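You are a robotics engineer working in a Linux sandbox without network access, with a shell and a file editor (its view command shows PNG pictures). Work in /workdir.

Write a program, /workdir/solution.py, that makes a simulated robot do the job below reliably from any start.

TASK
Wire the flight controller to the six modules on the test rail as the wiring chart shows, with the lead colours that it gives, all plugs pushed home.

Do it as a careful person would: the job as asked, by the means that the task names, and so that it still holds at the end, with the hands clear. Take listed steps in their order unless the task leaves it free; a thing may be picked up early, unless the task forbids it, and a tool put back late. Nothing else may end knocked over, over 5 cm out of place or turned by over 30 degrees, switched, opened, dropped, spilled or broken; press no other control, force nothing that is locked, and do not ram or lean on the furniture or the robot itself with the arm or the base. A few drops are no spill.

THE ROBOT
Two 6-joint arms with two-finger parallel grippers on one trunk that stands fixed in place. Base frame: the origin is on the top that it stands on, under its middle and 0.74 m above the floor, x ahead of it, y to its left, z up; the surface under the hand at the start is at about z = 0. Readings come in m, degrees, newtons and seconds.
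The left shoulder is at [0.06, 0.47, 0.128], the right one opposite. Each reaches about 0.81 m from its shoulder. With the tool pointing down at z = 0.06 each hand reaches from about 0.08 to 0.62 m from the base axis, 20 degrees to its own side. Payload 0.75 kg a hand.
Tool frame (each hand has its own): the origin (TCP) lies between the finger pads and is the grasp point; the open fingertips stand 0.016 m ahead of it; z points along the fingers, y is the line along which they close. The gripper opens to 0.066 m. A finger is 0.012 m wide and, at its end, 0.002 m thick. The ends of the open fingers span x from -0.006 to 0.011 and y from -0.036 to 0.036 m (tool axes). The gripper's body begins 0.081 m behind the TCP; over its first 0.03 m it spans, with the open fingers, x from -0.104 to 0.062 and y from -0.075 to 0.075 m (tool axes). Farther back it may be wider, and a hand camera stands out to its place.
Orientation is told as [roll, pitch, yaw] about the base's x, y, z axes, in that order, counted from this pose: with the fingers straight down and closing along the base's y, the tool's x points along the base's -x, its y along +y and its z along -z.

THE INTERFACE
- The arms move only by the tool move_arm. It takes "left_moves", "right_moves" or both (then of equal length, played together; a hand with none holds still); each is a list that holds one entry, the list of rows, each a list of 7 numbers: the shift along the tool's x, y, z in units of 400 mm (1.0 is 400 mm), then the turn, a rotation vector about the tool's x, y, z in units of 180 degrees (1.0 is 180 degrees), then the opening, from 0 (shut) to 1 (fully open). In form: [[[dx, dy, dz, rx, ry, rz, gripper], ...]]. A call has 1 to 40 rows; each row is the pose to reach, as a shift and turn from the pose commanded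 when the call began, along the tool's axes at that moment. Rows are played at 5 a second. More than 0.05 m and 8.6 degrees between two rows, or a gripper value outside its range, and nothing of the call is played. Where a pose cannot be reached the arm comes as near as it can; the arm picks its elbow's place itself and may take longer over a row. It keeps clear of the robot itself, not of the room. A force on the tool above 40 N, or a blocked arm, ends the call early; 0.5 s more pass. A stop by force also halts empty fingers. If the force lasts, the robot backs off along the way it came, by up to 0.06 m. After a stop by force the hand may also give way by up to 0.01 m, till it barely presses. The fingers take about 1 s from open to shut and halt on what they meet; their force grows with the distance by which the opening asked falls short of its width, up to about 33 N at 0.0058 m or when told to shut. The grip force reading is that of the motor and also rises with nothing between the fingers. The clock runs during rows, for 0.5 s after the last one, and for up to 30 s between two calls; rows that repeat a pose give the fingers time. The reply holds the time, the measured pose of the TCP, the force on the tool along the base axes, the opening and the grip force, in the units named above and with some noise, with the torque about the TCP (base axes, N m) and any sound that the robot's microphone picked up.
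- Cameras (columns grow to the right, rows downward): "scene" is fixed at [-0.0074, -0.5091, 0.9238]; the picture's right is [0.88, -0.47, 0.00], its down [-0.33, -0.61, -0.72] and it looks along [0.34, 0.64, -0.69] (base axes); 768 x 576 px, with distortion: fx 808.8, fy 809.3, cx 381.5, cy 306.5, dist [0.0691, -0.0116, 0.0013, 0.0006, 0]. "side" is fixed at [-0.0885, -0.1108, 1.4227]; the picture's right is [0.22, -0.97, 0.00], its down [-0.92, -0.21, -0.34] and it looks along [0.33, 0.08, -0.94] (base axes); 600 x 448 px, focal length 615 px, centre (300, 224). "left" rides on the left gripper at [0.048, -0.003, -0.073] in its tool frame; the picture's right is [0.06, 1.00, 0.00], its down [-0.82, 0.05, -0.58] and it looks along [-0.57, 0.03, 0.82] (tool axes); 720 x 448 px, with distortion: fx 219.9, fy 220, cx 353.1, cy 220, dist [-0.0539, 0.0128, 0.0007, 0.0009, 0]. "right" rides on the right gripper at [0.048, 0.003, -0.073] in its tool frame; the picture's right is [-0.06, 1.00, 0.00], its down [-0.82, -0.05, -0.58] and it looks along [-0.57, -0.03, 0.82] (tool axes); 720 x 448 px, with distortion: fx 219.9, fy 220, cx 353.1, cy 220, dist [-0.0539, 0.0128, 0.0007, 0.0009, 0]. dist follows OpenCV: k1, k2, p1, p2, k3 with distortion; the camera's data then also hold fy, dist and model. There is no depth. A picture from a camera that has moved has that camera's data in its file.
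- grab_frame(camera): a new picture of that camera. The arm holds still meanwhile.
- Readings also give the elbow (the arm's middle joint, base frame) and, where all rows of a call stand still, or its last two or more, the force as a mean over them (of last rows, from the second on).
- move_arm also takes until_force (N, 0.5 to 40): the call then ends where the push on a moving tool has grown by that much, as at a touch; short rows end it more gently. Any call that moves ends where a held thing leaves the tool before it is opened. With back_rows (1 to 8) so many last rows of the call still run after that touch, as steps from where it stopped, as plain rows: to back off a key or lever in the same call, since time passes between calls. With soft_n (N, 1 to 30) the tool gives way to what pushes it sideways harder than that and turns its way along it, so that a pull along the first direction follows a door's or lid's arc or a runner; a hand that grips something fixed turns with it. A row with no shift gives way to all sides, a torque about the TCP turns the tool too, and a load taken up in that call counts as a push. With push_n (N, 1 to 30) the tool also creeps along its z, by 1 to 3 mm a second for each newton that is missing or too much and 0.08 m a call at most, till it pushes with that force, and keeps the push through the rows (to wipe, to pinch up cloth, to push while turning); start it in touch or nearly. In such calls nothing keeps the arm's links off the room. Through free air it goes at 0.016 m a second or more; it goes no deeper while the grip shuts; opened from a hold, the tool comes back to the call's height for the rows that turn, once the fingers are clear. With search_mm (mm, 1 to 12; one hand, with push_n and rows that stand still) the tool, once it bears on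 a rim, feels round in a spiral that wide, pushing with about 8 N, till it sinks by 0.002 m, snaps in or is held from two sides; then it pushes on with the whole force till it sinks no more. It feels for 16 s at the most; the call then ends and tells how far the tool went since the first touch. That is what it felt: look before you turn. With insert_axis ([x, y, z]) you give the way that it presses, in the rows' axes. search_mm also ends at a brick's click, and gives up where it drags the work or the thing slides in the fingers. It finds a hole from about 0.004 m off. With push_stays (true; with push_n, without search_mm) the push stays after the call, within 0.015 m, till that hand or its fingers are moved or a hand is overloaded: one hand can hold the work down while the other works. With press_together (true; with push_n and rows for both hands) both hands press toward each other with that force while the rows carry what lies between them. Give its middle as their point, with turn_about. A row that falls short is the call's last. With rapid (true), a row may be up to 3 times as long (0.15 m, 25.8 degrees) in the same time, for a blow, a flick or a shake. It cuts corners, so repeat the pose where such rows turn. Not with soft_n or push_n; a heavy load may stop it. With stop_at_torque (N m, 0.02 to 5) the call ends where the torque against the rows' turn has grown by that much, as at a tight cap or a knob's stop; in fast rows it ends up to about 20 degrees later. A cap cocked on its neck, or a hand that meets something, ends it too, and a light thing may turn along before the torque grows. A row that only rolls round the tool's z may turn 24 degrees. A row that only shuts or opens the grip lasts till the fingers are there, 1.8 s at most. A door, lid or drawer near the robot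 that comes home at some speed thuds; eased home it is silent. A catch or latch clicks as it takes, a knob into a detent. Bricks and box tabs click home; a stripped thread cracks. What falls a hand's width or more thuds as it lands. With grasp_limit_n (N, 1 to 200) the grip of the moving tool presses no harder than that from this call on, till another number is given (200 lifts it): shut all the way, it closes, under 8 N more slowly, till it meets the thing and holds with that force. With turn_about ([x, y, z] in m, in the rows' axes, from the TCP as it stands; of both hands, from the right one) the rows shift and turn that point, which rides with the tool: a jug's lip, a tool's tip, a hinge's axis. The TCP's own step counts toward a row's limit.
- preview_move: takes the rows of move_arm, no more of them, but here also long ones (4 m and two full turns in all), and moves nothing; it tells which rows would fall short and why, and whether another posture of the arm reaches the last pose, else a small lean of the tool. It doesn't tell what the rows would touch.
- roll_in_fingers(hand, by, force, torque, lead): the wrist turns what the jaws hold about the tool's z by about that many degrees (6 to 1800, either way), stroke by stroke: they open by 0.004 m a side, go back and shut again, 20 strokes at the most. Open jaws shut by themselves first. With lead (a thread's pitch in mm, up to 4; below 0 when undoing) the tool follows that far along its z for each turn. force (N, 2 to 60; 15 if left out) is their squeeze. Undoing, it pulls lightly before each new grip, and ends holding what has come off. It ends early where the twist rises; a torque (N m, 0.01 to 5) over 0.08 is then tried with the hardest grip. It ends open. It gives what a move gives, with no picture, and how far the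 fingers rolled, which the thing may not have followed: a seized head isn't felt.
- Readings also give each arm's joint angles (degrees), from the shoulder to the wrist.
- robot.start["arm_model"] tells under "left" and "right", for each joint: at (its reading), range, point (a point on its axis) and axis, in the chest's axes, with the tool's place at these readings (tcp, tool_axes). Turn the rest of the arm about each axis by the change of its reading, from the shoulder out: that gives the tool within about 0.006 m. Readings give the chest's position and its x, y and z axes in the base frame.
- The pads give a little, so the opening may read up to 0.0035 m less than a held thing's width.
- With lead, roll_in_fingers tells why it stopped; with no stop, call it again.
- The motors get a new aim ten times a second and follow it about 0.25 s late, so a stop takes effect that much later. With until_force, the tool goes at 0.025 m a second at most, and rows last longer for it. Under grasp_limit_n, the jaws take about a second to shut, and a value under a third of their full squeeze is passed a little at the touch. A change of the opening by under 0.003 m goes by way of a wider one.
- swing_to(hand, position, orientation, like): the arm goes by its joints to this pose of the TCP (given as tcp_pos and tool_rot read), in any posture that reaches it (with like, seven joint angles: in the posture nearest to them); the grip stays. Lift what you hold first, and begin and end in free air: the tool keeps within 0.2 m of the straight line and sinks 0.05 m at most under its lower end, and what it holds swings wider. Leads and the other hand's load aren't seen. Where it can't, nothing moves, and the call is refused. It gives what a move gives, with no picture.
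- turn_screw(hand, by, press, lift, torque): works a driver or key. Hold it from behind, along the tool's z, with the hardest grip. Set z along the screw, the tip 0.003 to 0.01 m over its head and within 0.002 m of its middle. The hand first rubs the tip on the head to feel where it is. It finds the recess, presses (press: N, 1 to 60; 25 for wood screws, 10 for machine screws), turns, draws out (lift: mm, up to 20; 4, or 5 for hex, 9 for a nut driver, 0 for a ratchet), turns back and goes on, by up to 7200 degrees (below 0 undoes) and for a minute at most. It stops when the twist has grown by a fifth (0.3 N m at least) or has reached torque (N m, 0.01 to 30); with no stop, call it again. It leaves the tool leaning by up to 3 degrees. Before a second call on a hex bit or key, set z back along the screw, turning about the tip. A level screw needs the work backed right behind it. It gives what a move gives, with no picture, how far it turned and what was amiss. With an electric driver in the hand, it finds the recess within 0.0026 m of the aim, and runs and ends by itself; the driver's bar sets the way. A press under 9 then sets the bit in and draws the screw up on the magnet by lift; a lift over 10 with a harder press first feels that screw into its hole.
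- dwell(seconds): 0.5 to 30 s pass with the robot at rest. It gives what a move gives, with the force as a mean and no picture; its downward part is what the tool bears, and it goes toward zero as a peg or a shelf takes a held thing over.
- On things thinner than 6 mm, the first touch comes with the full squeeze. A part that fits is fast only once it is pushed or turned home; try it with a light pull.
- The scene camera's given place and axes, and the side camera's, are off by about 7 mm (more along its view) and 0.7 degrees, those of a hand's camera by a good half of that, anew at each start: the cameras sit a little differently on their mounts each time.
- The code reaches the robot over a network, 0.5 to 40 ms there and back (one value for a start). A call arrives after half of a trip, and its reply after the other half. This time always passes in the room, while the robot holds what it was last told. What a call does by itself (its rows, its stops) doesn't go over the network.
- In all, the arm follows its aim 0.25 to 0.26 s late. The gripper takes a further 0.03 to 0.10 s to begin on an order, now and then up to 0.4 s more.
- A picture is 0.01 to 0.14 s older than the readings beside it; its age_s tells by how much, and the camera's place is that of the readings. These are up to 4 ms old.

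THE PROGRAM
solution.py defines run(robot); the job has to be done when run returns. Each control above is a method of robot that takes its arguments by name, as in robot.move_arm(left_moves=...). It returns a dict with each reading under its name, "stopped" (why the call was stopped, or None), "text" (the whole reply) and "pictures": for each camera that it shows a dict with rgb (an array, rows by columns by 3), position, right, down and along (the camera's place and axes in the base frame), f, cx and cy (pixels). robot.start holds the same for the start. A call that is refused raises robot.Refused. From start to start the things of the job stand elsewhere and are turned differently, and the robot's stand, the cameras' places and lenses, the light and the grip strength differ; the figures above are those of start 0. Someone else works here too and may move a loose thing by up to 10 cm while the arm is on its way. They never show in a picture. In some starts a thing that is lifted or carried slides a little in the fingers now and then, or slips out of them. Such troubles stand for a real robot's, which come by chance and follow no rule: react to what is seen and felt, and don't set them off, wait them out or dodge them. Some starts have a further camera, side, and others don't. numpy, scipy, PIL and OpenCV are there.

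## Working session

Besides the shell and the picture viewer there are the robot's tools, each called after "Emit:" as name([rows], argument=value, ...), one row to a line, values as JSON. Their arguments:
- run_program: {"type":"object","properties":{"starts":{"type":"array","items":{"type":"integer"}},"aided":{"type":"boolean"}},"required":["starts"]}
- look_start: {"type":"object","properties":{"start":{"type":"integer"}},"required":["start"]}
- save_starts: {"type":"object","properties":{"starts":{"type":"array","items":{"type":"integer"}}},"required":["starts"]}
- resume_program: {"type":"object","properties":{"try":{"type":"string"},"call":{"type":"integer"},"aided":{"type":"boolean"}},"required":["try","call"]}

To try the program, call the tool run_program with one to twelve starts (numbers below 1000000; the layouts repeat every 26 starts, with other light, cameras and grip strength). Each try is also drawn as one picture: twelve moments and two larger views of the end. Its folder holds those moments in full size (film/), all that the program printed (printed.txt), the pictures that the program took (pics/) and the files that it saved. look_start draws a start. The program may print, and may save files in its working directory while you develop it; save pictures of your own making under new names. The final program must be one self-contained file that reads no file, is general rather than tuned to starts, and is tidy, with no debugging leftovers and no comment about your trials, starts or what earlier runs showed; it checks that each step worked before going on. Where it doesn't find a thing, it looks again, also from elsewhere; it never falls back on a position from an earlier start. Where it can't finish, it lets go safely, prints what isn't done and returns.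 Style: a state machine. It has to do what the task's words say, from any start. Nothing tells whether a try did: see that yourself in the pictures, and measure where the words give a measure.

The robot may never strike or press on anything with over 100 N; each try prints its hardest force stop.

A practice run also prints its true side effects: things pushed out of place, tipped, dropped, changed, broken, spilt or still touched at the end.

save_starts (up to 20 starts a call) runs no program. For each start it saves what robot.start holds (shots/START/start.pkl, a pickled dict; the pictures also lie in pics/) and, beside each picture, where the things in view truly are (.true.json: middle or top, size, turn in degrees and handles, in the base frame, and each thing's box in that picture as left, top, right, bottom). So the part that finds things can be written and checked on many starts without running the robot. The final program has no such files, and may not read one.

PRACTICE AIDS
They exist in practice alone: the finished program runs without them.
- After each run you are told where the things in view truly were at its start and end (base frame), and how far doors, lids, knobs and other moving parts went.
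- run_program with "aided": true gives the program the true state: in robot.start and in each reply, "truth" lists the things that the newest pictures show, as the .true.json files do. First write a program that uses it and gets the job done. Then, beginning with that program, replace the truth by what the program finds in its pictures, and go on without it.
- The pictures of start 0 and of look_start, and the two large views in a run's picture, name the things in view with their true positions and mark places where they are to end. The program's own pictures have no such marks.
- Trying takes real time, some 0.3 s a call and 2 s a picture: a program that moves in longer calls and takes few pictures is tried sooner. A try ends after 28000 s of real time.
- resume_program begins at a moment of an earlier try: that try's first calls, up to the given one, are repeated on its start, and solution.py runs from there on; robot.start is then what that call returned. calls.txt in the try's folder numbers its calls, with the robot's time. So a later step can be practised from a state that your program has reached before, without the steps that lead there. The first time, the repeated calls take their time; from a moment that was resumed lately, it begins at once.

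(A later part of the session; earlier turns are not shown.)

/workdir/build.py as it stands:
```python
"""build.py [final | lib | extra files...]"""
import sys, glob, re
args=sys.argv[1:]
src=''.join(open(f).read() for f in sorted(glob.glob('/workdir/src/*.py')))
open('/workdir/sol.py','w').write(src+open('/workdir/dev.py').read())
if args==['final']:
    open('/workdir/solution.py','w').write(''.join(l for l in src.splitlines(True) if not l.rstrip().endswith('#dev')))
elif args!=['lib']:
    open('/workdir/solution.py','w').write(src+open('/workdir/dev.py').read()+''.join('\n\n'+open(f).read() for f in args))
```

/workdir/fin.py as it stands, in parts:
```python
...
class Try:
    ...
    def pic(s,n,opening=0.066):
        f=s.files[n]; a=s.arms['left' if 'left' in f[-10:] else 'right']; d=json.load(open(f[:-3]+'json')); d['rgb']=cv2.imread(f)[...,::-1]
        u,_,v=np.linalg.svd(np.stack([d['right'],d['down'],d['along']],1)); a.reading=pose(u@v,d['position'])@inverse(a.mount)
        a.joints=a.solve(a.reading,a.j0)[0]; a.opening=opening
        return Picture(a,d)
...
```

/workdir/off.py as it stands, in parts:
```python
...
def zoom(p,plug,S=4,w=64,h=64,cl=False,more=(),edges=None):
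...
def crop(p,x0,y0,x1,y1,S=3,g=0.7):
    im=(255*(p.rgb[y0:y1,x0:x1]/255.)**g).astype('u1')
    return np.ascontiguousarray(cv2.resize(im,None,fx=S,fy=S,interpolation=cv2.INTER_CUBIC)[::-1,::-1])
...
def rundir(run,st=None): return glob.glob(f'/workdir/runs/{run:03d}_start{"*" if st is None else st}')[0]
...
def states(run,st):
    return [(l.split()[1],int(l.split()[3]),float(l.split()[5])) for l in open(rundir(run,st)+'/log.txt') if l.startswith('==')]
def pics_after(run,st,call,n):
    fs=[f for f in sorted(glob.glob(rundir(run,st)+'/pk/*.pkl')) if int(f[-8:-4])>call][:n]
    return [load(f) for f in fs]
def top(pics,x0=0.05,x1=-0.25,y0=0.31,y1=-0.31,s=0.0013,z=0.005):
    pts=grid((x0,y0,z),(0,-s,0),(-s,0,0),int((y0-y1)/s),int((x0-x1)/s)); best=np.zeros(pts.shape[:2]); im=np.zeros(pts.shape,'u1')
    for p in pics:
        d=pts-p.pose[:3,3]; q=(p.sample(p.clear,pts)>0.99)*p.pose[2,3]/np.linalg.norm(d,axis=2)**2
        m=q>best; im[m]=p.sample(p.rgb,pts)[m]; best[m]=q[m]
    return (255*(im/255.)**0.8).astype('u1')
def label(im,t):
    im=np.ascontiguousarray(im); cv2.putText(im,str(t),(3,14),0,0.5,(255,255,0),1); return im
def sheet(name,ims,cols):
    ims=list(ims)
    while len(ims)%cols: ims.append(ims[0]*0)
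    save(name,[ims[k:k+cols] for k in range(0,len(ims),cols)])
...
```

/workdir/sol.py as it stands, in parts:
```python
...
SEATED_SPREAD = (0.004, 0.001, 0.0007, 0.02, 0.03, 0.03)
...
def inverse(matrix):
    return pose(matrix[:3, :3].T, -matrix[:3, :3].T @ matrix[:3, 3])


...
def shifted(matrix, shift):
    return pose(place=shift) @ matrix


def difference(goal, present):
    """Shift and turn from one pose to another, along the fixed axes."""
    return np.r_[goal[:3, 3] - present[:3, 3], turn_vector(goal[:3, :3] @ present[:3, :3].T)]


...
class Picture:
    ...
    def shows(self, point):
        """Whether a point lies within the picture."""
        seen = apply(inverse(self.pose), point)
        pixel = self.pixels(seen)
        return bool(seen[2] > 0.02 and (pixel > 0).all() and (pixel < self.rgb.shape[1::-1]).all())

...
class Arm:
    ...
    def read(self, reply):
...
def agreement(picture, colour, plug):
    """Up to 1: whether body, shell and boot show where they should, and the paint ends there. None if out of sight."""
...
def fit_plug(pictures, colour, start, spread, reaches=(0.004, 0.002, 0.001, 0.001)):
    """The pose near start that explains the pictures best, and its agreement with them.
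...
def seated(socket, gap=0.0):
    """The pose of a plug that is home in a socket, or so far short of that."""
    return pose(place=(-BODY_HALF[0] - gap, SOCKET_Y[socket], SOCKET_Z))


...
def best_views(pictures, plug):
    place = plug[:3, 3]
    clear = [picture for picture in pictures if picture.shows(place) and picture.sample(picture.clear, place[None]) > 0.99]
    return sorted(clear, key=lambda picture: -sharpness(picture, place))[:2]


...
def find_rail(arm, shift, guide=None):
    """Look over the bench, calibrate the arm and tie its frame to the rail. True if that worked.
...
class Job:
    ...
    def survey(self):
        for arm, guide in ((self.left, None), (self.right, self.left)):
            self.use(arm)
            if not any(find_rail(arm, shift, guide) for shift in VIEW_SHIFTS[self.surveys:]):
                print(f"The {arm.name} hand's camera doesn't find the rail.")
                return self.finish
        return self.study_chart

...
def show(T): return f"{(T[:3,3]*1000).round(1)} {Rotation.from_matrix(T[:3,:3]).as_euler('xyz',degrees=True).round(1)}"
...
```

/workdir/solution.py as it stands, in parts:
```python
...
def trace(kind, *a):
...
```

```bash
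cd /workdir; grep -n "^==\|# close\|# near\|SETBACK\|grasp_limit\|# verify\|heard\|pop" runs/041_start312/log.txt | cut -c1-170 | head -70; cat > tmp/t_41.py <<'E'
from off import *
fs=sorted(glob.glob(rundir(41,312)+'/pk/*.pkl')); st=states(41,312); ims=[]
for name,call,t in st:
    if name=='scan':
        ps=pics_after(41,312,call,5)
        if len(ps)==5: ims.append(label(top(ps,x0=0.03,x1=-0.36,y0=0.1,y1=-0.29,s=0.0013)[:299,:299],f'scan {call}'))
    if name=='inspect': ims.append(label(crop(pics_after(41,312,call,2)[1],300,100,400,200,3)[:299,:299],f'inspect {call}'))
    if name in('turn_over','grasp'): ims.append(label(crop(pics_after(41,312,call,1)[0],300,140,400,240,3)[:299,:299],f'{name} {call}'))
sheet('a',ims,5)
E
./py tmp/t_41.py
```

```text
1:== scan call 0 t 403 mem [113, 113]
28:== inspect call 12 t 419 mem [228, 171]
32:# near [-225.9 -169.1    7.5] [ -8.1  -5.1 -50. ] 0.70; [-227.2 -169.9    6.5] [ 84.7  -0.8 -54.6] 0.95;
35:# close [-227.2 -169.9    6.5] [ 84.   -0.8 -54.8] 0.95
36:== turn_over call 17 t 424 mem [228, 175]
41:22 mv r n5 [-229.  -166.    24.9] [  0.5 -19.8 -55.4] e[2.3 2.2 9.1] F[-0.5 -1.6  1.4] op8.7 sq33.1 {'grasp_limit_n': 200} 
45:26 mv r n4 [-239.5 -172.1   50.7] [ 56.7 -10.3 -71.7] e[-1.3  2.   6.3] F[0.4 1.1 1.9] op21.7 sq0.1 {'grasp_limit_n': 200} 
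48:== scan call 28 t 456 mem [228, 175]
77:== inspect call 42 t 480 mem [231, 171]
80:# near [-202.4 -168.2    9.6] [-19.5   0.3 144.4] 0.68; [-202.1 -168.3    9.7] [ 44.3   1.1 143.7] 0.70;
83:# close [-202.5 -168.1    9.5] [-22.    0.2 144.3] 0.67
85:== grasp call 46 t 487 mem [231, 176]
92:53 mv r n5 [-202.4 -170.    25.7] [-14.7  -9.7 146.7] e[-1.1  2.9  4.5] F[-0.7 -2.6  3.6] op9.3 sq32.6 {'grasp_limit_n': 200} 
94:55 mv r n4 [-202.7 -170.2   24.8] [-14.7  -9.7 146.7] e[-0.8  3.1  5.4] F[0.5 1.3 2.3] op21.6 sq0.0 {'grasp_limit_n': 200} 
96:# SETBACK red the fingers didn't get its plug squarely
97:== scan call 56 t 501 mem [231, 176]
125:== inspect call 69 t 520 mem [233, 172]
128:# near [-199.7 -167.1    8.8] [-18.8  -0.7 146.2] 0.67; [-199.3 -167.3    8.9] [ 45.2   1.  145.7] 0.69;
131:# close [-199.9 -166.9    8.7] [-22.2  -2.3 146.2] 0.68
134:== grasp call 73 t 527 mem [233, 176]
140:79 mv r n5 [-200.7 -171.3   21.9] [-14.6  -9.6 148.5] e[1.9 1.4 4.7] F[ 0.  -1.1  5.8] op14.9 sq32.8 {'grasp_limit_n': 200} 
142:81 mv r n4 [-201.1 -171.4   21. ] [-14.6  -9.8 148.7] e[2.3 1.6 5.6] F[0.2 0.7 2.7] op22.1 sq0.1 {'grasp_limit_n': 200} 
144:# SETBACK red the fingers didn't get its plug squarely
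145:== scan call 82 t 537 mem [233, 176]
173:== inspect call 95 t 556 mem [235, 178]
176:# near [-200.3 -168.9    8.5] [-21.8  -1.8 146.4] 0.63; [-200.1 -169.     8. ] [ 38.6   1.1 146.2] 0.68;
179:# close [-200.3 -168.8    7.6] [ 34.7   1.2 146.5] 0.67
182:== grasp call 99 t 562 mem [235, 181]
189:106 mv r n5 [-198.5 -170.9   19.9] [ -0.2 -20.5 146.5] e[2.4 1.7 4.8] F[2.  1.3 4.5] op16.0 sq32.6 {'grasp_limit_n': 200} 
191:108 mv r n4 [-198.1 -171.9   18.4] [  0.1 -20.2 146.5] e[2.  2.7 6.3] F[-5.  -6.4  0.9] op21.6 sq0.3 {'grasp_limit_n': 200} 
193:# SETBACK red the fingers didn't get its plug squarely
194:== scan call 109 t 573 mem [235, 181]
221:== pinch call 121 t 588 mem [242, 178]
229:128 mv l n6 [-195.8 -144.5   17.1] [   0.3   -0.1 -121.7] e[ 2.6 -3.6  8.7] F[-2.   3.9 -0.3] op2.0 sq13.6 {'grasp_limit_n': 12} 
231:== hoist call 129 t 606 mem [242, 178]
233:131 mv l n26 [-105.2 -154.1  130.5] [-4.7 -0.3 29.8] e[ 2.2  0.5 17.6] F[ 2.2 -2.9 -1.2] op2.0 sq13.4  heard: pop
235:133 mv l n4 [-172.5 -192.4   21.1] [-0.1  0.1 30. ] e[-0.7 -3.2  5.9] F[-0.9  2.   2.1] op22.1 sq0.1 {'grasp_limit_n': 200} 
237:== scan call 134 t 632 mem [242, 178]
252:# verify red 2 1 0.0 0.0
268:== pinch call 148 t 653 mem [242, 215]
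276:155 mv l n6 [-204.9 -169.2   15. ] [  0.    0.1 -77.5] e[ 2.2 -3.3 10.1] F[-0.3  0.9  0.1] op1.9 sq15.3 {'grasp_limit_n': 12} 
278:== hoist call 156 t 664 mem [242, 215]
282:160 mv l n4 [-254.8 -179.4   23.2] [  0.1  -0.4 -89.7] e[ 0.4 -1.7  4.8] F[-0.8  1.9  1.1] op21.8 sq0.2 {'grasp_limit_n': 200} 
284:== scan call 161 t 692 mem [242, 215]
311:== pinch call 172 t 709 mem [246, 227]
319:179 mv l n6 [-253.5 -177.1   15.8] [ -0.2   0.2 -95.8] e[ 0.6 -3.8  8. ] F[-0.9  1.8  0.4] op2.3 sq13.3 {'grasp_limit_n': 12} 
321:== hoist call 180 t 723 mem [246, 227]
325:184 mv l n4 [-304.7 -154.3   22.2] [ -0.    0.  -89.5] e[ 1.  -2.9  5.6] F[0.1 0.3 1.7] op22.4 sq0.1 {'grasp_limit_n': 200} 
327:== scan call 185 t 740 mem [246, 227]
354:== pinch call 196 t 752 mem [261, 221]
362:203 mv l n6 [-302.2 -160.8   16.9] [ -0.1  -0.  -90.3] e[ 1.  -4.5  7.3] F[-0.2  1.2  0.6] op2.6 sq14.4 {'grasp_limit_n': 12} 
364:== hoist call 204 t 762 mem [261, 178]
368:208 mv l n4 [-301.8 -205.    20.9] [  0.1  -0.2 -89.8] e[-1.4 -1.8  4.7] F[-1.1  3.1  1.6] op21.4 sq0.0 {'grasp_limit_n': 200} 
370:== scan call 209 t 785 mem [261, 178]
397:== pinch call 220 t 801 mem [261, 178]
405:227 mv l n6 [-325.1 -249.4   15. ] [  -0.    -0.2 -142.3] e[-1.3 -4.1  9.9] F[ 0.4 -1.7  1.6] op1.6 sq16.7 {'grasp_limit_n': 12} 
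407:== hoist call 228 t 817 mem [261, 178]
411:232 mv l n4 [-215.5  241.6   23.3] [   0.5    0.3 -120. ] e[2.1 0.6 1.1] F[-0.1  0.7  0.7] op21.7 sq0.1 {'grasp_limit_n': 200} 
413:== scan call 233 t 855 mem [261, 178]
414:== finish call 233 t 855 mem [261, 178]
417:== report call 235 t 860 mem [261, 178]
```

View /workdir/tmp/a.png

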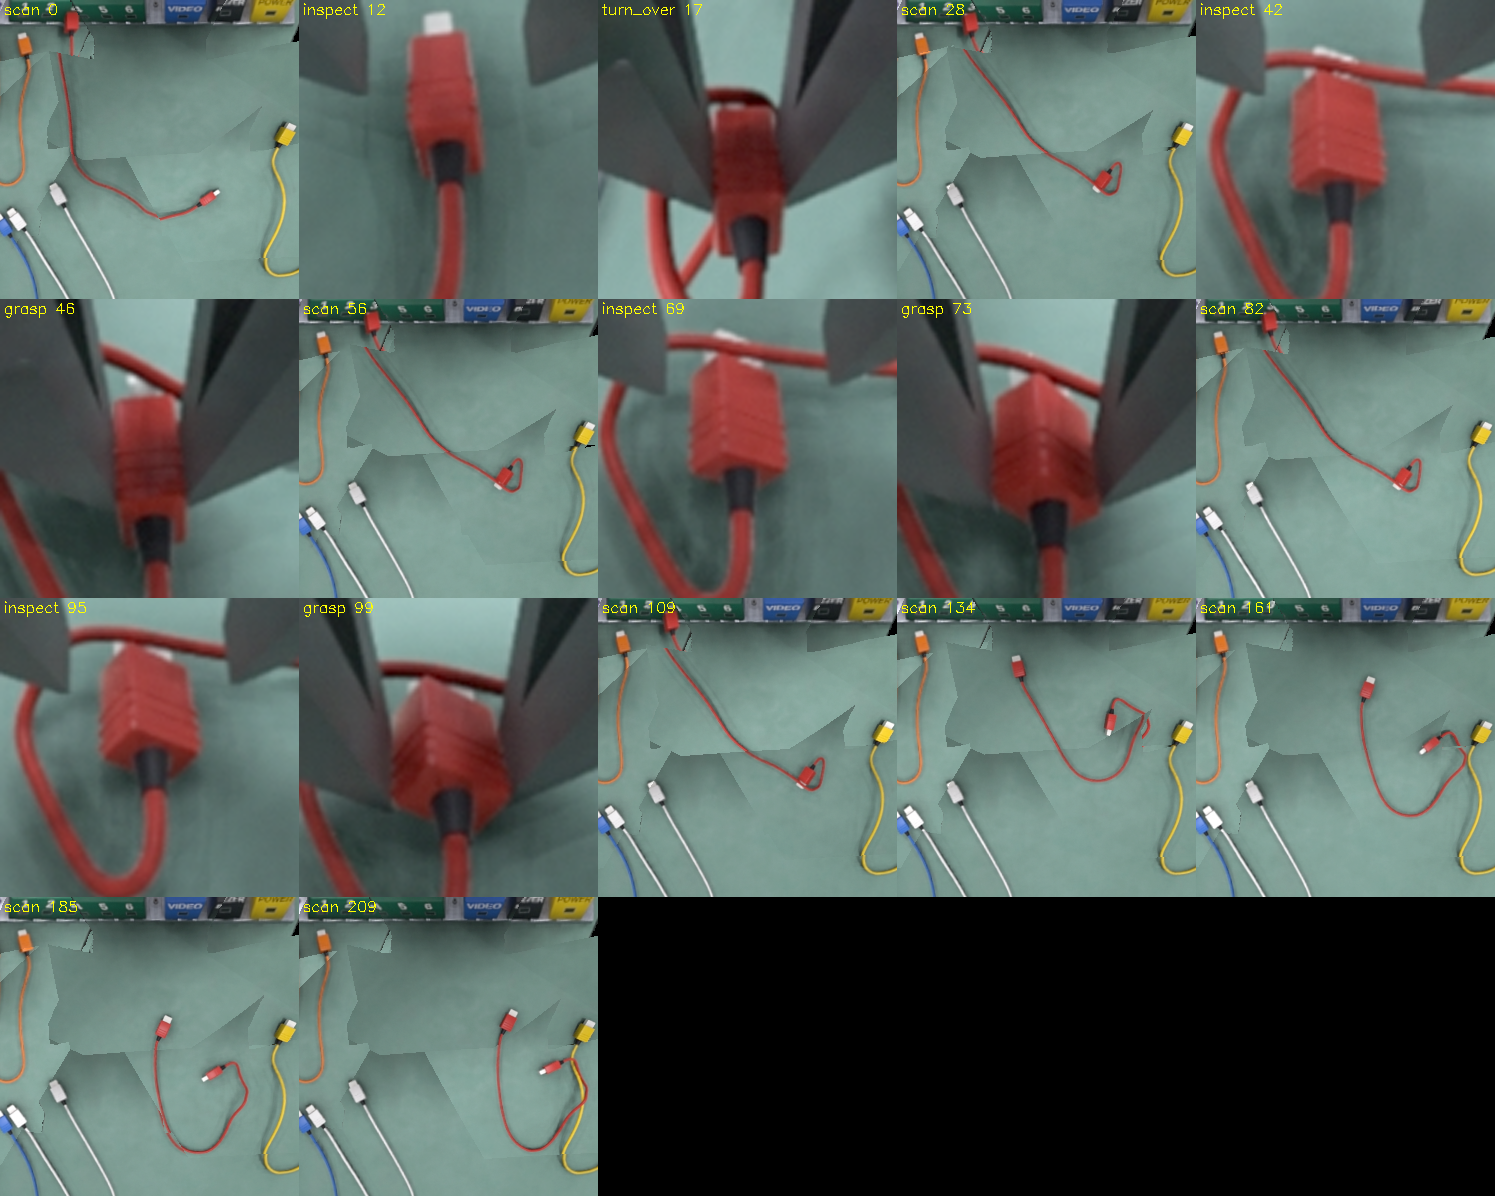

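```bash
cd /workdir && python3 build.py final && grep -n "trace(\|#dev\|open(\|pickle\|truth" solution.py; md5sum solution.py; cp solution.py tmp/final_042.py; diff tmp/final_040.py solution.py; cat > tmp/t_fr.py <<'E'
from fin import *
import sol
T=Try(40,249); L,R=T.arms['left'],T.arms['right']; F=R.frame.copy()
its={a.name:iter([x for x in T.nums if a.name in T.files[x][-10:]]) for a in (L,R)}
L.survey=[T.pic(next(its['left'])) for _ in range(17)]
R.errors=np.zeros(12); R.survey=[]
sol.take_views=lambda arm,views,shift: arm.survey.extend(T.pic(next(its[arm.name])) for _ in views)
v=sol.vote_on_rail
sol.vote_on_rail=lambda e,m,span: shifted(v(e,m,span),(0,0.055*(span>0.05),0))
print(sol.find_rail(R,(0,0,0),L),(difference(R.frame,F)*1000).round(1))
E
./py tmp/t_fr.py | tail -7; python3 -c "import ast;ast.parse(open('solution.py').read())"
```

```text
feb17a211c820ba191c42f057173d36d  solution.py
594,595c594,595
< def vote_on_rail(eyes, marks):
<     """The change of the frame that brings the most marks onto sockets."""
---
> def vote_on_rail(eyes, marks, span):
>     """The change of the frame, within a span along the rail, that brings the most marks onto sockets."""
601c601
<                                            (np.arange(-0.075, 0.075, cell), np.arange(-0.015, 0.015, cell)))
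---
>                                            (np.arange(-span, span, cell), np.arange(-0.015, 0.015, cell)))
608c608
< def fit_rail(arm):
---
> def fit_rail(arm, span=0.075):
617c617
<             set_frame(arm, vote_on_rail(eyes, marks) @ arm.frame)
---
>             set_frame(arm, vote_on_rail(eyes, marks, span) @ arm.frame)
1135a1136
> MOST_SLIP = 0.0135
1147a1149,1156
> def slip_between(arm, guide):
>     """How far an arm's frame has to move along the rail till the modules' colours lie where the guide sees them."""
>     size = 0.002
>     points = grid((0, 0, SOCKET_Z + 0.017), (0, -size, 0), (0, 0, -size), 170, 14)
>     mine, theirs = (mosaic([picture for picture in each.survey if picture.pose[2, 3] < 0.2], points) for each in (arm, guide))
>     return size * min(range(-45, 46), key=lambda cells: np.nanstd(mine - np.roll(theirs, cells, 1), (0, 1)).sum())
> 
> 
1167c1176,1182
<     return True
---
>     slip = slip_between(arm, guide) if guide else 0.0
>     if abs(slip) > MOST_SLIP:                       # the sockets all look alike
>         set_frame(arm, shifted(arm.frame, (0, slip, 0)))
>         if not fit_rail(arm, MOST_SLIP):
>             return False
>         learn_colours(arm)
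>     return not guide or abs(slip_between(arm, guide)) <= MOST_SLIP
1577c1592
<         self.steps, self.tries, self.crowded = 0, 0, False
---
>         self.surveys, self.steps, self.tries, self.crowded = 0, 0, 0, False
1686c1701
<             if not any(find_rail(arm, shift, guide) for shift in VIEW_SHIFTS):
---
>             if not any(find_rail(arm, shift, guide) for shift in VIEW_SHIFTS[self.surveys:]):
1694,1695c1709,1711
<         for shift in VIEW_SHIFTS[1:]:
<             wiring = wiring or (find_rail(self.left, shift, self.right) and read_chart(self.left))
---
>         self.surveys += 1
>         if not wiring and self.surveys < len(VIEW_SHIFTS):
>             return self.survey
calibrate right 13 pics 1697 obs med 0.168 dq [ 0.   -0.02 -0.23 -2.41 -0.6   2.07 -0.31 -0.22 -0.05] [-0.2  0.3  2.1]
rail right 66 seen 16 near 16 good rms [0.57 0.49] frame [ 0.4858  0.1298  0.0035 -0.008  -0.02   -0.0303]
colours [1.0111821  0.98981667 0.9973404 ] (-0.071133345+0.02520571j)
slip -0.056
rail right 68 seen 23 near 23 good rms [0.36 0.5 ] frame [ 0.4827  0.1851  0.0059  0.0046 -0.0068 -0.0106]
colours [1.0145454  0.989899   0.99509805] (-0.07435751+0.024199529j)
True [-0.  0. -0. -0. -0. -0.]
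```

```bash
cd /workdir && md5sum solution.py tmp/final_042.py && ls -d runs/04[1-9]* && grep -c "trace(\|#dev\|pickle" solution.py
```

```text
feb17a211c820ba191c42f057173d36d  solution.py
feb17a211c820ba191c42f057173d36d  tmp/final_042.py
runs/041_start312
0
```

Emit:
run_program(starts=[253,254,255,256,257,258,259,261,262,263])

```text
start 253: the program ran to its end; ended at 1083 s after 847 calls; force stops 0; side effects: none; picture: runs/042_start253/film.png
truly, at the start (base frame, m): blue signal lead middle [0.287, 0.246, 0.002]; blue signal plug middle [0.39, 0.255, 0.005], turned -97.0 degrees; blue signal plug middle [0.384, 0.211, 0.005], turned -97.0 degrees; yellow signal lead middle [0.268, 0.025, 0.004]; yellow signal plug middle [0.371, -0.002, 0.005], turned -119.0 degrees; yellow signal plug middle [0.347, -0.039, 0.005], turned -117.0 degrees; green signal lead middle [0.265, 0.411, 0.002]; green signal plug middle [0.354, 0.462, 0.005], turned -68.0 degrees; green signal plug middle [0.361, 0.442, 0.005], turned -66.0 degrees; white signal lead middle [0.336, -0.001, 0.002]; white signal plug middle [0.437, 0.023, 0.005], turned -89.0 degrees; white signal plug middle [0.437, -0.021, 0.005], turned -89.0 degrees; orange signal lead middle [0.343, 0.365, 0.002]; orange signal plug middle [0.444, 0.387, 0.005], turned -91.0 degrees; orange signal plug middle [0.445, 0.343, 0.005], turned -91.0 degrees; red signal lead middle [0.266, 0.076, 0.003]
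truly, at the end (base frame, m): blue signal lead middle [0.401, 0.293, 0.01]; blue signal plug middle [0.462, 0.437, 0.022], turned -90.0 degrees; blue signal plug middle [0.462, 0.148, 0.022], turned -90.0 degrees; yellow signal lead middle [0.367, 0.304, 0.012]; yellow signal plug middle [0.462, 0.235, 0.022], turned 90.0 degrees; yellow signal plug middle [0.462, 0.382, 0.022], turned 90.0 degrees; green signal lead middle [0.367, 0.247, 0.01]; green signal plug middle [0.462, 0.327, 0.022], turned -90.0 degrees; green signal plug middle [0.462, 0.177, 0.022], turned -90.0 degrees; white signal lead middle [0.399, 0.175, 0.016]; white signal plug middle [0.462, 0.264, 0.022], turned -90.0 degrees; white signal plug middle [0.462, 0.057, 0.022], turned -90.0 degrees; orange signal lead middle [0.365, 0.06, 0.01]; orange signal plug middle [0.462, 0.119, 0.021], turned -90.0 degrees; orange signal plug middle [0.462, 0.002, 0.022], turned -90.0 degrees; red signal lead middle [0.389, 0.077, 0.01]
orange lead: its plug didn't go in
orange lead: its plug didn't go in
All six leads are wired.

start 254: the program ran to its end; ended at 944 s after 771 calls; force stops 0; side effects: none; picture: runs/042_start254/film.png
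truly, at the start (base frame, m): blue signal lead middle [0.328, 0.227, 0.002]; blue signal plug middle [0.429, 0.252, 0.005], turned -88.0 degrees; blue signal plug middle [0.43, 0.208, 0.005], turned -88.0 degrees; yellow signal lead middle [0.358, -0.102, 0.002]; yellow signal plug middle [0.454, -0.062, 0.005], turned -80.0 degrees; yellow signal plug middle [0.462, -0.105, 0.005], turned -80.0 degrees; green signal lead middle [0.335, 0.37, 0.002]; green signal plug middle [0.416, 0.428, 0.005], turned -58.0 degrees; green signal plug middle [0.44, 0.39, 0.005], turned -58.0 degrees; white signal lead middle [0.286, 0.024, 0.002]; white signal plug middle [0.36, 0.097, 0.005], turned -59.0 degrees; white signal plug middle [0.384, 0.06, 0.005], turned -58.0 degrees; orange signal lead middle [0.246, 0.304, 0.002]; orange signal plug middle [0.345, 0.333, 0.005], turned -86.0 degrees; orange signal plug middle [0.348, 0.289, 0.005], turned -86.0 degrees; red signal lead middle [0.346, 0.088, 0.003]
truly, at the end (base frame, m): blue signal lead middle [0.401, 0.292, 0.011]; blue signal plug middle [0.462, 0.437, 0.022], turned -90.0 degrees; blue signal plug middle [0.462, 0.148, 0.022], turned -90.0 degrees; yellow signal lead middle [0.37, 0.294, 0.011]; yellow signal plug middle [0.462, 0.382, 0.022], turned -90.0 degrees; yellow signal plug middle [0.462, 0.235, 0.022], turned -90.0 degrees; green signal lead middle [0.369, 0.265, 0.011]; green signal plug middle [0.462, 0.327, 0.022], turned -90.0 degrees; green signal plug middle [0.462, 0.177, 0.022], turned -90.0 degrees; white signal lead middle [0.376, 0.16, 0.008]; white signal plug middle [0.462, 0.264, 0.021], turned -90.0 degrees; white signal plug middle [0.462, 0.057, 0.022], turned -90.0 degrees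; orange signal lead middle [0.364, 0.063, 0.01]; orange signal plug middle [0.462, 0.119, 0.022], turned -90.0 degrees; orange signal plug middle [0.461, 0.002, 0.023], turned -90.0 degrees; red signal lead middle [0.388, 0.077, 0.015]
All six leads are wired.

start 255: the program ran to its end; ended at 1013 s after 825 calls; force stops 0; side effects: none; picture: runs/042_start255/film.png
truly, at the start (base frame, m): blue signal lead middle [0.262, 0.218, 0.002]; blue signal plug middle [0.36, 0.252, 0.005], turned -83.0 degrees; blue signal plug middle [0.366, 0.208, 0.005], turned -83.0 degrees; yellow signal lead middle [0.329, -0.01, 0.002]; yellow signal plug middle [0.432, -0.007, 0.005], turned -101.0 degrees; yellow signal plug middle [0.424, -0.05, 0.005], turned -101.0 degrees; green signal lead middle [0.325, 0.493, 0.002]; green signal plug middle [0.424, 0.462, 0.005], turned -120.0 degrees; green signal plug middle [0.403, 0.423, 0.005], turned -120.0 degrees; white signal lead middle [0.259, 0.049, 0.002]; white signal plug middle [0.36, 0.073, 0.005], turned -89.0 degrees; white signal plug middle [0.361, 0.029, 0.005], turned -89.0 degrees; orange signal lead middle [0.342, 0.352, 0.002]; orange signal plug middle [0.443, 0.327, 0.005], turned -116.0 degrees; orange signal plug middle [0.423, 0.288, 0.005], turned -116.0 degrees; red signal lead middle [0.324, 0.172, 0.002]
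truly, at the end (base frame, m): blue signal lead middle [0.402, 0.292, 0.015]; blue signal plug middle [0.462, 0.437, 0.022], turned -90.0 degrees; blue signal plug middle [0.462, 0.148, 0.022], turned -90.0 degrees; yellow signal lead middle [0.367, 0.304, 0.011]; yellow signal plug middle [0.462, 0.382, 0.022], turned -90.0 degrees; yellow signal plug middle [0.462, 0.235, 0.022], turned -90.0 degrees; green signal lead middle [0.367, 0.253, 0.011]; green signal plug middle [0.462, 0.327, 0.022], turned -90.0 degrees; green signal plug middle [0.462, 0.177, 0.022], turned -90.0 degrees; white signal lead middle [0.375, 0.159, 0.008]; white signal plug middle [0.462, 0.264, 0.022], turned -89.0 degrees; white signal plug middle [0.462, 0.057, 0.021], turned -91.0 degrees; orange signal lead middle [0.364, 0.062, 0.01]; orange signal plug middle [0.462, 0.119, 0.022], turned -90.0 degrees; orange signal plug middle [0.462, 0.002, 0.022], turned -90.0 degrees; red signal lead middle [0.39, 0.074, 0.01]
yellow lead: the fingers didn't get its cable alone
All six leads are wired.

start 256: the program ran to its end; ended at 1098 s after 869 calls; force stops 0; side effects: none; picture: runs/042_start256/film.png
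truly, at the start (base frame, m): blue signal lead middle [0.328, 0.216, 0.002]; blue signal plug middle [0.426, 0.249, 0.005], turned -83.0 degrees; blue signal plug middle [0.431, 0.206, 0.005], turned -83.0 degrees; yellow signal lead middle [0.266, -0.093, 0.002]; yellow signal plug middle [0.335, -0.016, 0.005], turned -54.0 degrees; yellow signal plug middle [0.361, -0.052, 0.005], turned -54.0 degrees; green signal lead middle [0.239, 0.33, 0.003]; green signal plug middle [0.334, 0.37, 0.005], turned -80.0 degrees; green signal plug middle [0.342, 0.327, 0.005], turned -80.0 degrees; white signal lead middle [0.336, 0.093, 0.003]; white signal plug middle [0.428, 0.051, 0.005], turned -128.0 degrees; white signal plug middle [0.404, 0.013, 0.005], turned -126.0 degrees; orange signal lead middle [0.316, 0.374, 0.002]; orange signal plug middle [0.419, 0.364, 0.005], turned -108.0 degrees; orange signal plug middle [0.405, 0.322, 0.005], turned -108.0 degrees; red signal lead middle [0.279, 0.118, 0.003]
truly, at the end (base frame, m): blue signal lead middle [0.4, 0.292, 0.015]; blue signal plug middle [0.462, 0.437, 0.022], turned -90.0 degrees; blue signal plug middle [0.462, 0.148, 0.022], turned -91.0 degrees; yellow signal lead middle [0.367, 0.305, 0.011]; yellow signal plug middle [0.462, 0.382, 0.022], turned -90.0 degrees; yellow signal plug middle [0.462, 0.235, 0.022], turned -90.0 degrees; green signal lead middle [0.367, 0.253, 0.011]; green signal plug middle [0.462, 0.327, 0.022], turned -90.0 degrees; green signal plug middle [0.462, 0.177, 0.022], turned -90.0 degrees; white signal lead middle [0.375, 0.161, 0.008]; white signal plug middle [0.462, 0.264, 0.022], turned -90.0 degrees; white signal plug middle [0.461, 0.057, 0.021], turned -91.0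 degrees; orange signal lead middle [0.365, 0.054, 0.011]; orange signal plug middle [0.462, 0.119, 0.022], turned -90.0 degrees; orange signal plug middle [0.462, 0.002, 0.022], turned -90.0 degrees; red signal lead middle [0.389, 0.076, 0.01]
yellow lead: the fingers didn't get its cable alone
orange lead: its cable slipped or caught while it was lifted
All six leads are wired.

start 257: the program ran to its end; ended at 919 s after 758 calls; force stops 0; side effects: none; picture: runs/042_start257/film.png
truly, at the start (base frame, m): blue signal lead middle [0.336, 0.23, 0.006]; blue signal plug middle [0.436, 0.25, 0.005], turned -88.0 degrees; blue signal plug middle [0.437, 0.206, 0.005], turned -88.0 degrees; yellow signal lead middle [0.312, 0.0, 0.002]; yellow signal plug middle [0.416, 0.0, 0.005], turned -102.0 degrees; yellow signal plug middle [0.407, -0.043, 0.005], turned -102.0 degrees; green signal lead middle [0.27, 0.422, 0.002]; green signal plug middle [0.373, 0.417, 0.005], turned -105.0 degrees; green signal plug middle [0.362, 0.375, 0.005], turned -105.0 degrees; white signal lead middle [0.25, 0.096, 0.002]; white signal plug middle [0.353, 0.09, 0.005], turned -106.0 degrees; white signal plug middle [0.341, 0.047, 0.005], turned -106.0 degrees; orange signal lead middle [0.253, 0.253, 0.002]; orange signal plug middle [0.355, 0.233, 0.005], turned -113.0 degrees; orange signal plug middle [0.337, 0.193, 0.005], turned -113.0 degrees; red signal lead middle [0.344, 0.139, 0.002]
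truly, at the end (base frame, m): blue signal lead middle [0.4, 0.293, 0.011]; blue signal plug middle [0.462, 0.437, 0.022], turned -90.0 degrees; blue signal plug middle [0.462, 0.148, 0.022], turned -90.0 degrees; yellow signal lead middle [0.367, 0.309, 0.01]; yellow signal plug middle [0.462, 0.382, 0.023], turned -90.0 degrees; yellow signal plug middle [0.462, 0.235, 0.022], turned -90.0 degrees; green signal lead middle [0.368, 0.245, 0.012]; green signal plug middle [0.462, 0.177, 0.022], turned 90.0 degrees; green signal plug middle [0.462, 0.327, 0.022], turned 90.0 degrees; white signal lead middle [0.376, 0.161, 0.008]; white signal plug middle [0.462, 0.264, 0.022], turned -90.0 degrees; white signal plug middle [0.462, 0.057, 0.021], turned -91.0 degrees; orange signal lead middle [0.365, 0.06, 0.011]; orange signal plug middle [0.462, 0.119, 0.022], turned -90.0 degrees; orange signal plug middle [0.462, 0.002, 0.022], turned -90.0 degrees; red signal lead middle [0.388, 0.076, 0.011]
All six leads are wired.

start 258: the program ran to its end; ended at 1021 s after 814 calls; force stops 0; side effects: none; picture: runs/042_start258/film.png
truly, at the start (base frame, m): blue signal lead middle [0.319, 0.228, 0.002]; blue signal plug middle [0.415, 0.267, 0.005], turned -80.0 degrees; blue signal plug middle [0.422, 0.224, 0.005], turned -80.0 degrees; yellow signal lead middle [0.355, -0.116, 0.002]; yellow signal plug middle [0.424, -0.038, 0.005], turned -54.0 degrees; yellow signal plug middle [0.45, -0.074, 0.005], turned -54.0 degrees; green signal lead middle [0.29, 0.357, 0.003]; green signal plug middle [0.362, 0.431, 0.005], turned -57.0 degrees; green signal plug middle [0.387, 0.396, 0.005], turned -57.0 degrees; white signal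 lead middle [0.216, 0.114, 0.003]; white signal plug middle [0.316, 0.14, 0.005], turned -88.0 degrees; white signal plug middle [0.318, 0.096, 0.005], turned -88.0 degrees; orange signal lead middle [0.275, 0.325, 0.003]; orange signal plug middle [0.377, 0.343, 0.005], turned -89.0 degrees; orange signal plug middle [0.376, 0.302, 0.005], turned -91.0 degrees; red signal lead middle [0.332, 0.103, 0.002]
truly, at the end (base frame, m): blue signal lead middle [0.401, 0.292, 0.01]; blue signal plug middle [0.462, 0.437, 0.022], turned -90.0 degrees; blue signal plug middle [0.462, 0.148, 0.022], turned -90.0 degrees; yellow signal lead middle [0.367, 0.307, 0.011]; yellow signal plug middle [0.462, 0.382, 0.022], turned -90.0 degrees; yellow signal plug middle [0.462, 0.235, 0.022], turned -90.0 degrees; green signal lead middle [0.367, 0.251, 0.009]; green signal plug middle [0.462, 0.327, 0.022], turned -90.0 degrees; green signal plug middle [0.462, 0.177, 0.022], turned -90.0 degrees; white signal lead middle [0.375, 0.16, 0.009]; white signal plug middle [0.462, 0.264, 0.022], turned -90.0 degrees; white signal plug middle [0.462, 0.057, 0.021], turned -91.0 degrees; orange signal lead middle [0.365, 0.062, 0.011]; orange signal plug middle [0.462, 0.119, 0.022], turned -89.0 degrees; orange signal plug middle [0.462, 0.002, 0.022], turned -90.0 degrees; red signal lead middle [0.388, 0.076, 0.014]
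All six leads are wired.

start 259: the program ran to its end; ended at 1082 s after 879 calls; force stops 0; side effects: none; picture: runs/042_start259/film.png
truly, at the start (base frame, m): blue signal lead middle [0.262, 0.249, 0.003]; blue signal plug middle [0.366, 0.25, 0.005], turned -102.0 degrees; blue signal plug middle [0.356, 0.205, 0.005], turned -100.0 degrees; yellow signal lead middle [0.259, -0.003, 0.002]; yellow signal plug middle [0.361, -0.024, 0.005], turned -113.0 degrees; yellow signal plug middle [0.343, -0.064, 0.005], turned -113.0 degrees; green signal lead middle [0.341, 0.496, 0.002]; green signal plug middle [0.444, 0.486, 0.005], turned -108.0 degrees; green signal plug middle [0.43, 0.444, 0.005], turned -108.0 degrees; white signal lead middle [0.35, 0.04, 0.002]; white signal plug middle [0.449, 0.071, 0.005], turned -85.0 degrees; white signal plug middle [0.453, 0.028, 0.005], turned -85.0 degrees; orange signal lead middle [0.273, 0.34, 0.002]; orange signal plug middle [0.372, 0.37, 0.005], turned -85.0 degrees; orange signal plug middle [0.375, 0.326, 0.005], turned -85.0 degrees; red signal lead middle [0.342, 0.195, 0.002]
truly, at the end (base frame, m): blue signal lead middle [0.401, 0.292, 0.011]; blue signal plug middle [0.462, 0.437, 0.022], turned -90.0 degrees; blue signal plug middle [0.462, 0.148, 0.022], turned -90.0 degrees; yellow signal lead middle [0.367, 0.306, 0.01]; yellow signal plug middle [0.462, 0.382, 0.022], turned -90.0 degrees; yellow signal plug middle [0.462, 0.235, 0.022], turned -90.0 degrees; green signal lead middle [0.367, 0.252, 0.01]; green signal plug middle [0.462, 0.327, 0.022], turned -90.0 degrees; green signal plug middle [0.462, 0.177, 0.022], turned -90.0 degrees; white signal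 lead middle [0.377, 0.162, 0.008]; white signal plug middle [0.462, 0.264, 0.022], turned -90.0 degrees; white signal plug middle [0.462, 0.057, 0.022], turned -90.0 degrees; orange signal lead middle [0.363, 0.068, 0.011]; orange signal plug middle [0.462, 0.119, 0.022], turned -90.0 degrees; orange signal plug middle [0.461, 0.004, 0.021], turned -97.0 degrees; red signal lead middle [0.388, 0.077, 0.01]
red lead: its plug didn't go in
orange lead: its plug didn't go in
All six leads are wired.

start 261: the program ran to its end; ended at 1189 s after 949 calls; force stops 0; side effects: none; picture: runs/042_start261/film.png
truly, at the start (base frame, m): blue signal lead middle [0.277, 0.226, 0.002]; blue signal plug middle [0.376, 0.254, 0.005], turned -86.0 degrees; blue signal plug middle [0.379, 0.211, 0.005], turned -86.0 degrees; yellow signal lead middle [0.319, -0.086, 0.002]; yellow signal plug middle [0.407, -0.031, 0.005], turned -70.0 degrees; yellow signal plug middle [0.422, -0.072, 0.005], turned -70.0 degrees; green signal lead middle [0.253, 0.37, 0.003]; green signal plug middle [0.333, 0.437, 0.005], turned -65.0 degrees; green signal plug middle [0.352, 0.399, 0.005], turned -64.0 degrees; white signal lead middle [0.346, 0.111, 0.003]; white signal plug middle [0.443, 0.073, 0.005], turned -124.0 degrees; white signal plug middle [0.419, 0.037, 0.005], turned -124.0 degrees; orange signal lead middle [0.313, 0.365, 0.002]; orange signal plug middle [0.418, 0.378, 0.005], turned -95.0 degrees; orange signal plug middle [0.41, 0.334, 0.005], turned -94.0 degrees; red signal lead middle [0.316, 0.161, 0.003]
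truly, at the end (base frame, m): blue signal lead middle [0.403, 0.292, 0.022]; blue signal plug middle [0.462, 0.437, 0.022], turned -90.0 degrees; blue signal plug middle [0.462, 0.148, 0.022], turned -90.0 degrees; yellow signal lead middle [0.367, 0.308, 0.018]; yellow signal plug middle [0.462, 0.382, 0.022], turned -90.0 degrees; yellow signal plug middle [0.462, 0.235, 0.022], turned -90.0 degrees; green signal lead middle [0.391, 0.274, 0.018]; green signal plug middle [0.462, 0.327, 0.022], turned -90.0 degrees; green signal plug middle [0.462, 0.177, 0.022], turned -90.0 degrees; white signal lead middle [0.376, 0.161, 0.009]; white signal plug middle [0.462, 0.264, 0.022], turned -90.0 degrees; white signal plug middle [0.462, 0.057, 0.022], turned -90.0 degrees; orange signal lead middle [0.365, 0.058, 0.01]; orange signal plug middle [0.462, 0.119, 0.022], turned -90.0 degrees; orange signal plug middle [0.462, 0.002, 0.022], turned -90.0 degrees; red signal lead middle [0.389, 0.077, 0.01]
yellow lead: the fingers didn't get its cable alone
yellow lead: the fingers didn't get its cable alone
yellow lead: the fingers didn't get its cable alone
All six leads are wired.

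start 262: the program ran to its end; ended at 931 s after 758 calls; force stops 0; side effects: none; picture: runs/042_start262/film.png
truly, at the start (base frame, m): blue signal lead middle [0.274, 0.251, 0.002]; blue signal plug middle [0.377, 0.24, 0.005], turned -108.0 degrees; blue signal plug middle [0.363, 0.198, 0.005], turned -109.0 degrees; yellow signal lead middle [0.323, -0.09, 0.002]; yellow signal plug middle [0.423, -0.062, 0.005], turned -87.0 degrees; yellow signal plug middle [0.425, -0.105, 0.005], turned -87.0 degrees; green signal lead middle [0.34, 0.504, 0.002]; green signal plug middle [0.441, 0.483, 0.005], turned -114.0 degrees; green signal plug middle [0.424, 0.443, 0.005], turned -114.0 degrees; white signal lead middle [0.208, 0.177, 0.002]; white signal plug middle [0.311, 0.192, 0.005], turned -94.0 degrees; white signal plug middle [0.308, 0.148, 0.005], turned -94.0 degrees; orange signal lead middle [0.227, 0.294, 0.003]; orange signal plug middle [0.32, 0.332, 0.005], turned -79.0 degrees; orange signal plug middle [0.332, 0.296, 0.005], turned -82.0 degrees; red signal lead middle [0.336, 0.114, 0.002]
truly, at the end (base frame, m): blue signal lead middle [0.398, 0.294, 0.015]; blue signal plug middle [0.462, 0.437, 0.022], turned -90.0 degrees; blue signal plug middle [0.462, 0.149, 0.023], turned -94.0 degrees; yellow signal lead middle [0.368, 0.307, 0.01]; yellow signal plug middle [0.462, 0.382, 0.022], turned -90.0 degrees; yellow signal plug middle [0.462, 0.235, 0.022], turned -90.0 degrees; green signal lead middle [0.367, 0.252, 0.013]; green signal plug middle [0.462, 0.327, 0.022], turned -90.0 degrees; green signal plug middle [0.462, 0.177, 0.023], turned -90.0 degrees; white signal lead middle [0.376,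 0.16, 0.01]; white signal plug middle [0.462, 0.264, 0.022], turned -90.0 degrees; white signal plug middle [0.462, 0.057, 0.022], turned -90.0 degrees; orange signal lead middle [0.365, 0.062, 0.01]; orange signal plug middle [0.462, 0.119, 0.022], turned -90.0 degrees; orange signal plug middle [0.462, 0.002, 0.021], turned -90.0 degrees; red signal lead middle [0.388, 0.076, 0.013]
All six leads are wired.

start 263: the program ran to its end; ended at 895 s after 742 calls; force stops 0; side effects: none; picture: runs/042_start263/film.png
truly, at the start (base frame, m): blue signal lead middle [0.345, 0.241, 0.002]; blue signal plug middle [0.449, 0.245, 0.005], turned -100.0 degrees; blue signal plug middle [0.441, 0.202, 0.005], turned -100.0 degrees; yellow signal lead middle [0.328, 0.001, 0.002]; yellow signal plug middle [0.431, -0.009, 0.005], turned -108.0 degrees; yellow signal plug middle [0.418, -0.051, 0.005], turned -108.0 degrees; green signal lead middle [0.275, 0.463, 0.002]; green signal plug middle [0.376, 0.444, 0.005], turned -113.0 degrees; green signal plug middle [0.359, 0.403, 0.005], turned -113.0 degrees; white signal lead middle [0.304, 0.096, 0.002]; white signal plug middle [0.406, 0.08, 0.005], turned -111.0 degrees; white signal plug middle [0.391, 0.039, 0.005], turned -111.0 degrees; orange signal lead middle [0.349, 0.36, 0.002]; orange signal plug middle [0.451, 0.342, 0.005], turned -112.0 degrees; orange signal plug middle [0.434, 0.302, 0.005], turned -112.0 degrees; red signal lead middle [0.263, 0.187, 0.003]
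truly, at the end (base frame, m): blue signal lead middle [0.399, 0.292, 0.016]; blue signal plug middle [0.462, 0.437, 0.022], turned -90.0 degrees; blue signal plug middle [0.462, 0.148, 0.022], turned -90.0 degrees; yellow signal lead middle [0.367, 0.309, 0.009]; yellow signal plug middle [0.462, 0.382, 0.022], turned -90.0 degrees; yellow signal plug middle [0.462, 0.235, 0.022], turned -90.0 degrees; green signal lead middle [0.367, 0.258, 0.014]; green signal plug middle [0.462, 0.327, 0.022], turned -90.0 degrees; green signal plug middle [0.462, 0.177, 0.022], turned -90.0 degrees; white signal lead middle [0.376, 0.16, 0.008]; white signal plug middle [0.462, 0.264, 0.022], turned -90.0 degrees; white signal plug middle [0.462, 0.057, 0.022], turned -91.0 degrees; orange signal lead middle [0.365, 0.063, 0.009]; orange signal plug middle [0.462, 0.119, 0.022], turned -90.0 degrees; orange signal plug middle [0.462, 0.002, 0.022], turned -90.0 degrees; red signal lead middle [0.388, 0.077, 0.013]
All six leads are wired.
```

```bash
cd /workdir && cat tmp/t_red.py; (./py tmp/t_red.py 42 253 254 255 256 257 > tmp/r1.txt 2>&1 & ./py tmp/t_red.py 42 258 259 261 262 263 > tmp/r2.txt 2>&1; wait); cat tmp/r1.txt tmp/r2.txt | grep " red "; cat > tmp/t_259.py <<'E'
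from fin import *
ims=[]
for st,c,s in ((259,'orange',10),(258,'orange',10),(262,'blue',4),(254,'orange',10),(256,'white',9),(259,'red',11)):
    T=Try(42,st); ps=[T.pic(n) for n in T.nums[-11:]]
    vs=best_views([p for p in ps if p.shows(seated(s)[:3,3]) and agreement(p,c,seated(s)) is not None],seated(s))
    plug,sc=fit_plug(vs,c,seated(s),(0.004,0.002,0.001,0.03,0.1,0.15)); p2,sc2=fit_plug(vs,c,seated(s),SEATED_SPREAD)
    print('R',st,c,show(inverse(seated(s))@plug),round(sc,2),'|',show(inverse(seated(s))@p2),round(sc2,2))
    for v in (vs*2)[:2]: ims.append(label(zoom(v,seated(s),6,56,56),f'{st} {c}'))
sheet('a',ims,4)
E
./py tmp/t_259.py | grep "^R"
```

```text
from fin import *
import sol
sol.trace=lambda *a:None
run=int(sys.argv[1]); ims=[]
for st in map(int,sys.argv[2:]):
    T=Try(run,st); pics=[T.pic(n) for n in T.nums[-11:]]; out=[]
    for c,ss in WIRING.items():
        for s in ss:
            v=best_views([p for p in pics if p.shows(seated(s)[:3,3])],seated(s))
            plug,score=fit_plug(v,c,seated(s),SEATED_SPREAD); gap=1000*(seated(s)[0,3]-plug[0,3])
            out.append((c,s,round(float(gap),1),round(float(score),2)))
            if c=='red':
                cpx=v[0].project(plug[:3,3]); im=cv2.getRectSubPix((255*(v[0].rgb/255.)**0.7).astype('u1'),(120,80),tuple(map(float,cpx)))
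                ims.append(label(cv2.resize(im,None,fx=3,fy=3,interpolation=cv2.INTER_CUBIC)[::-1,::-1],f'{st} socket {s}'))
    print(st,'red',[o[1:] for o in out if o[0]=='red'],'others gap',min(o[2] for o in out if o[0]!='red'),max(o[2] for o in out if o[0]!='red'))
sheet('a',ims,4)
253 red [(2, -0.1, 0.92), (11, -0.1, 0.91)] others gap -0.3 0.5
254 red [(2, -0.2, 0.88), (11, -0.3, 0.88)] others gap -0.2 0.6
255 red [(2, -0.3, 0.89), (11, -0.4, 0.86)] others gap -0.9 1.0
256 red [(2, 0.0, 0.91), (11, -0.6, 0.88)] others gap -0.5 0.6
257 red [(2, 0.0, 0.92), (11, -0.4, 0.89)] others gap -0.4 0.7
R 259 orange [-1.1  2.1 -0.3] [ 0.5 -5.9 -6.3] 0.9 | [-1.   2.3 -0.2] [ 0. -3. -4.] 0.88
Traceback (most recent call last):
  File "/workdir/tmp/t_259.py", line 4, in <module>
    T=Try(42,st); ps=[T.pic(n) for n in T.nums[-11:]]
  File "/workdir/fin.py", line 22, in __init__
    a.survey+=[s.pic(x) for x in mine[first:first+len(NEAR_VIEWS[n])]]; assert calibrate(a) and fit_rail(a); learn_colours(a); a.survey=[]
                                                                               ^^^^^^^^^^^^^^^^^^^^^^^^^^^^
AssertionError
```

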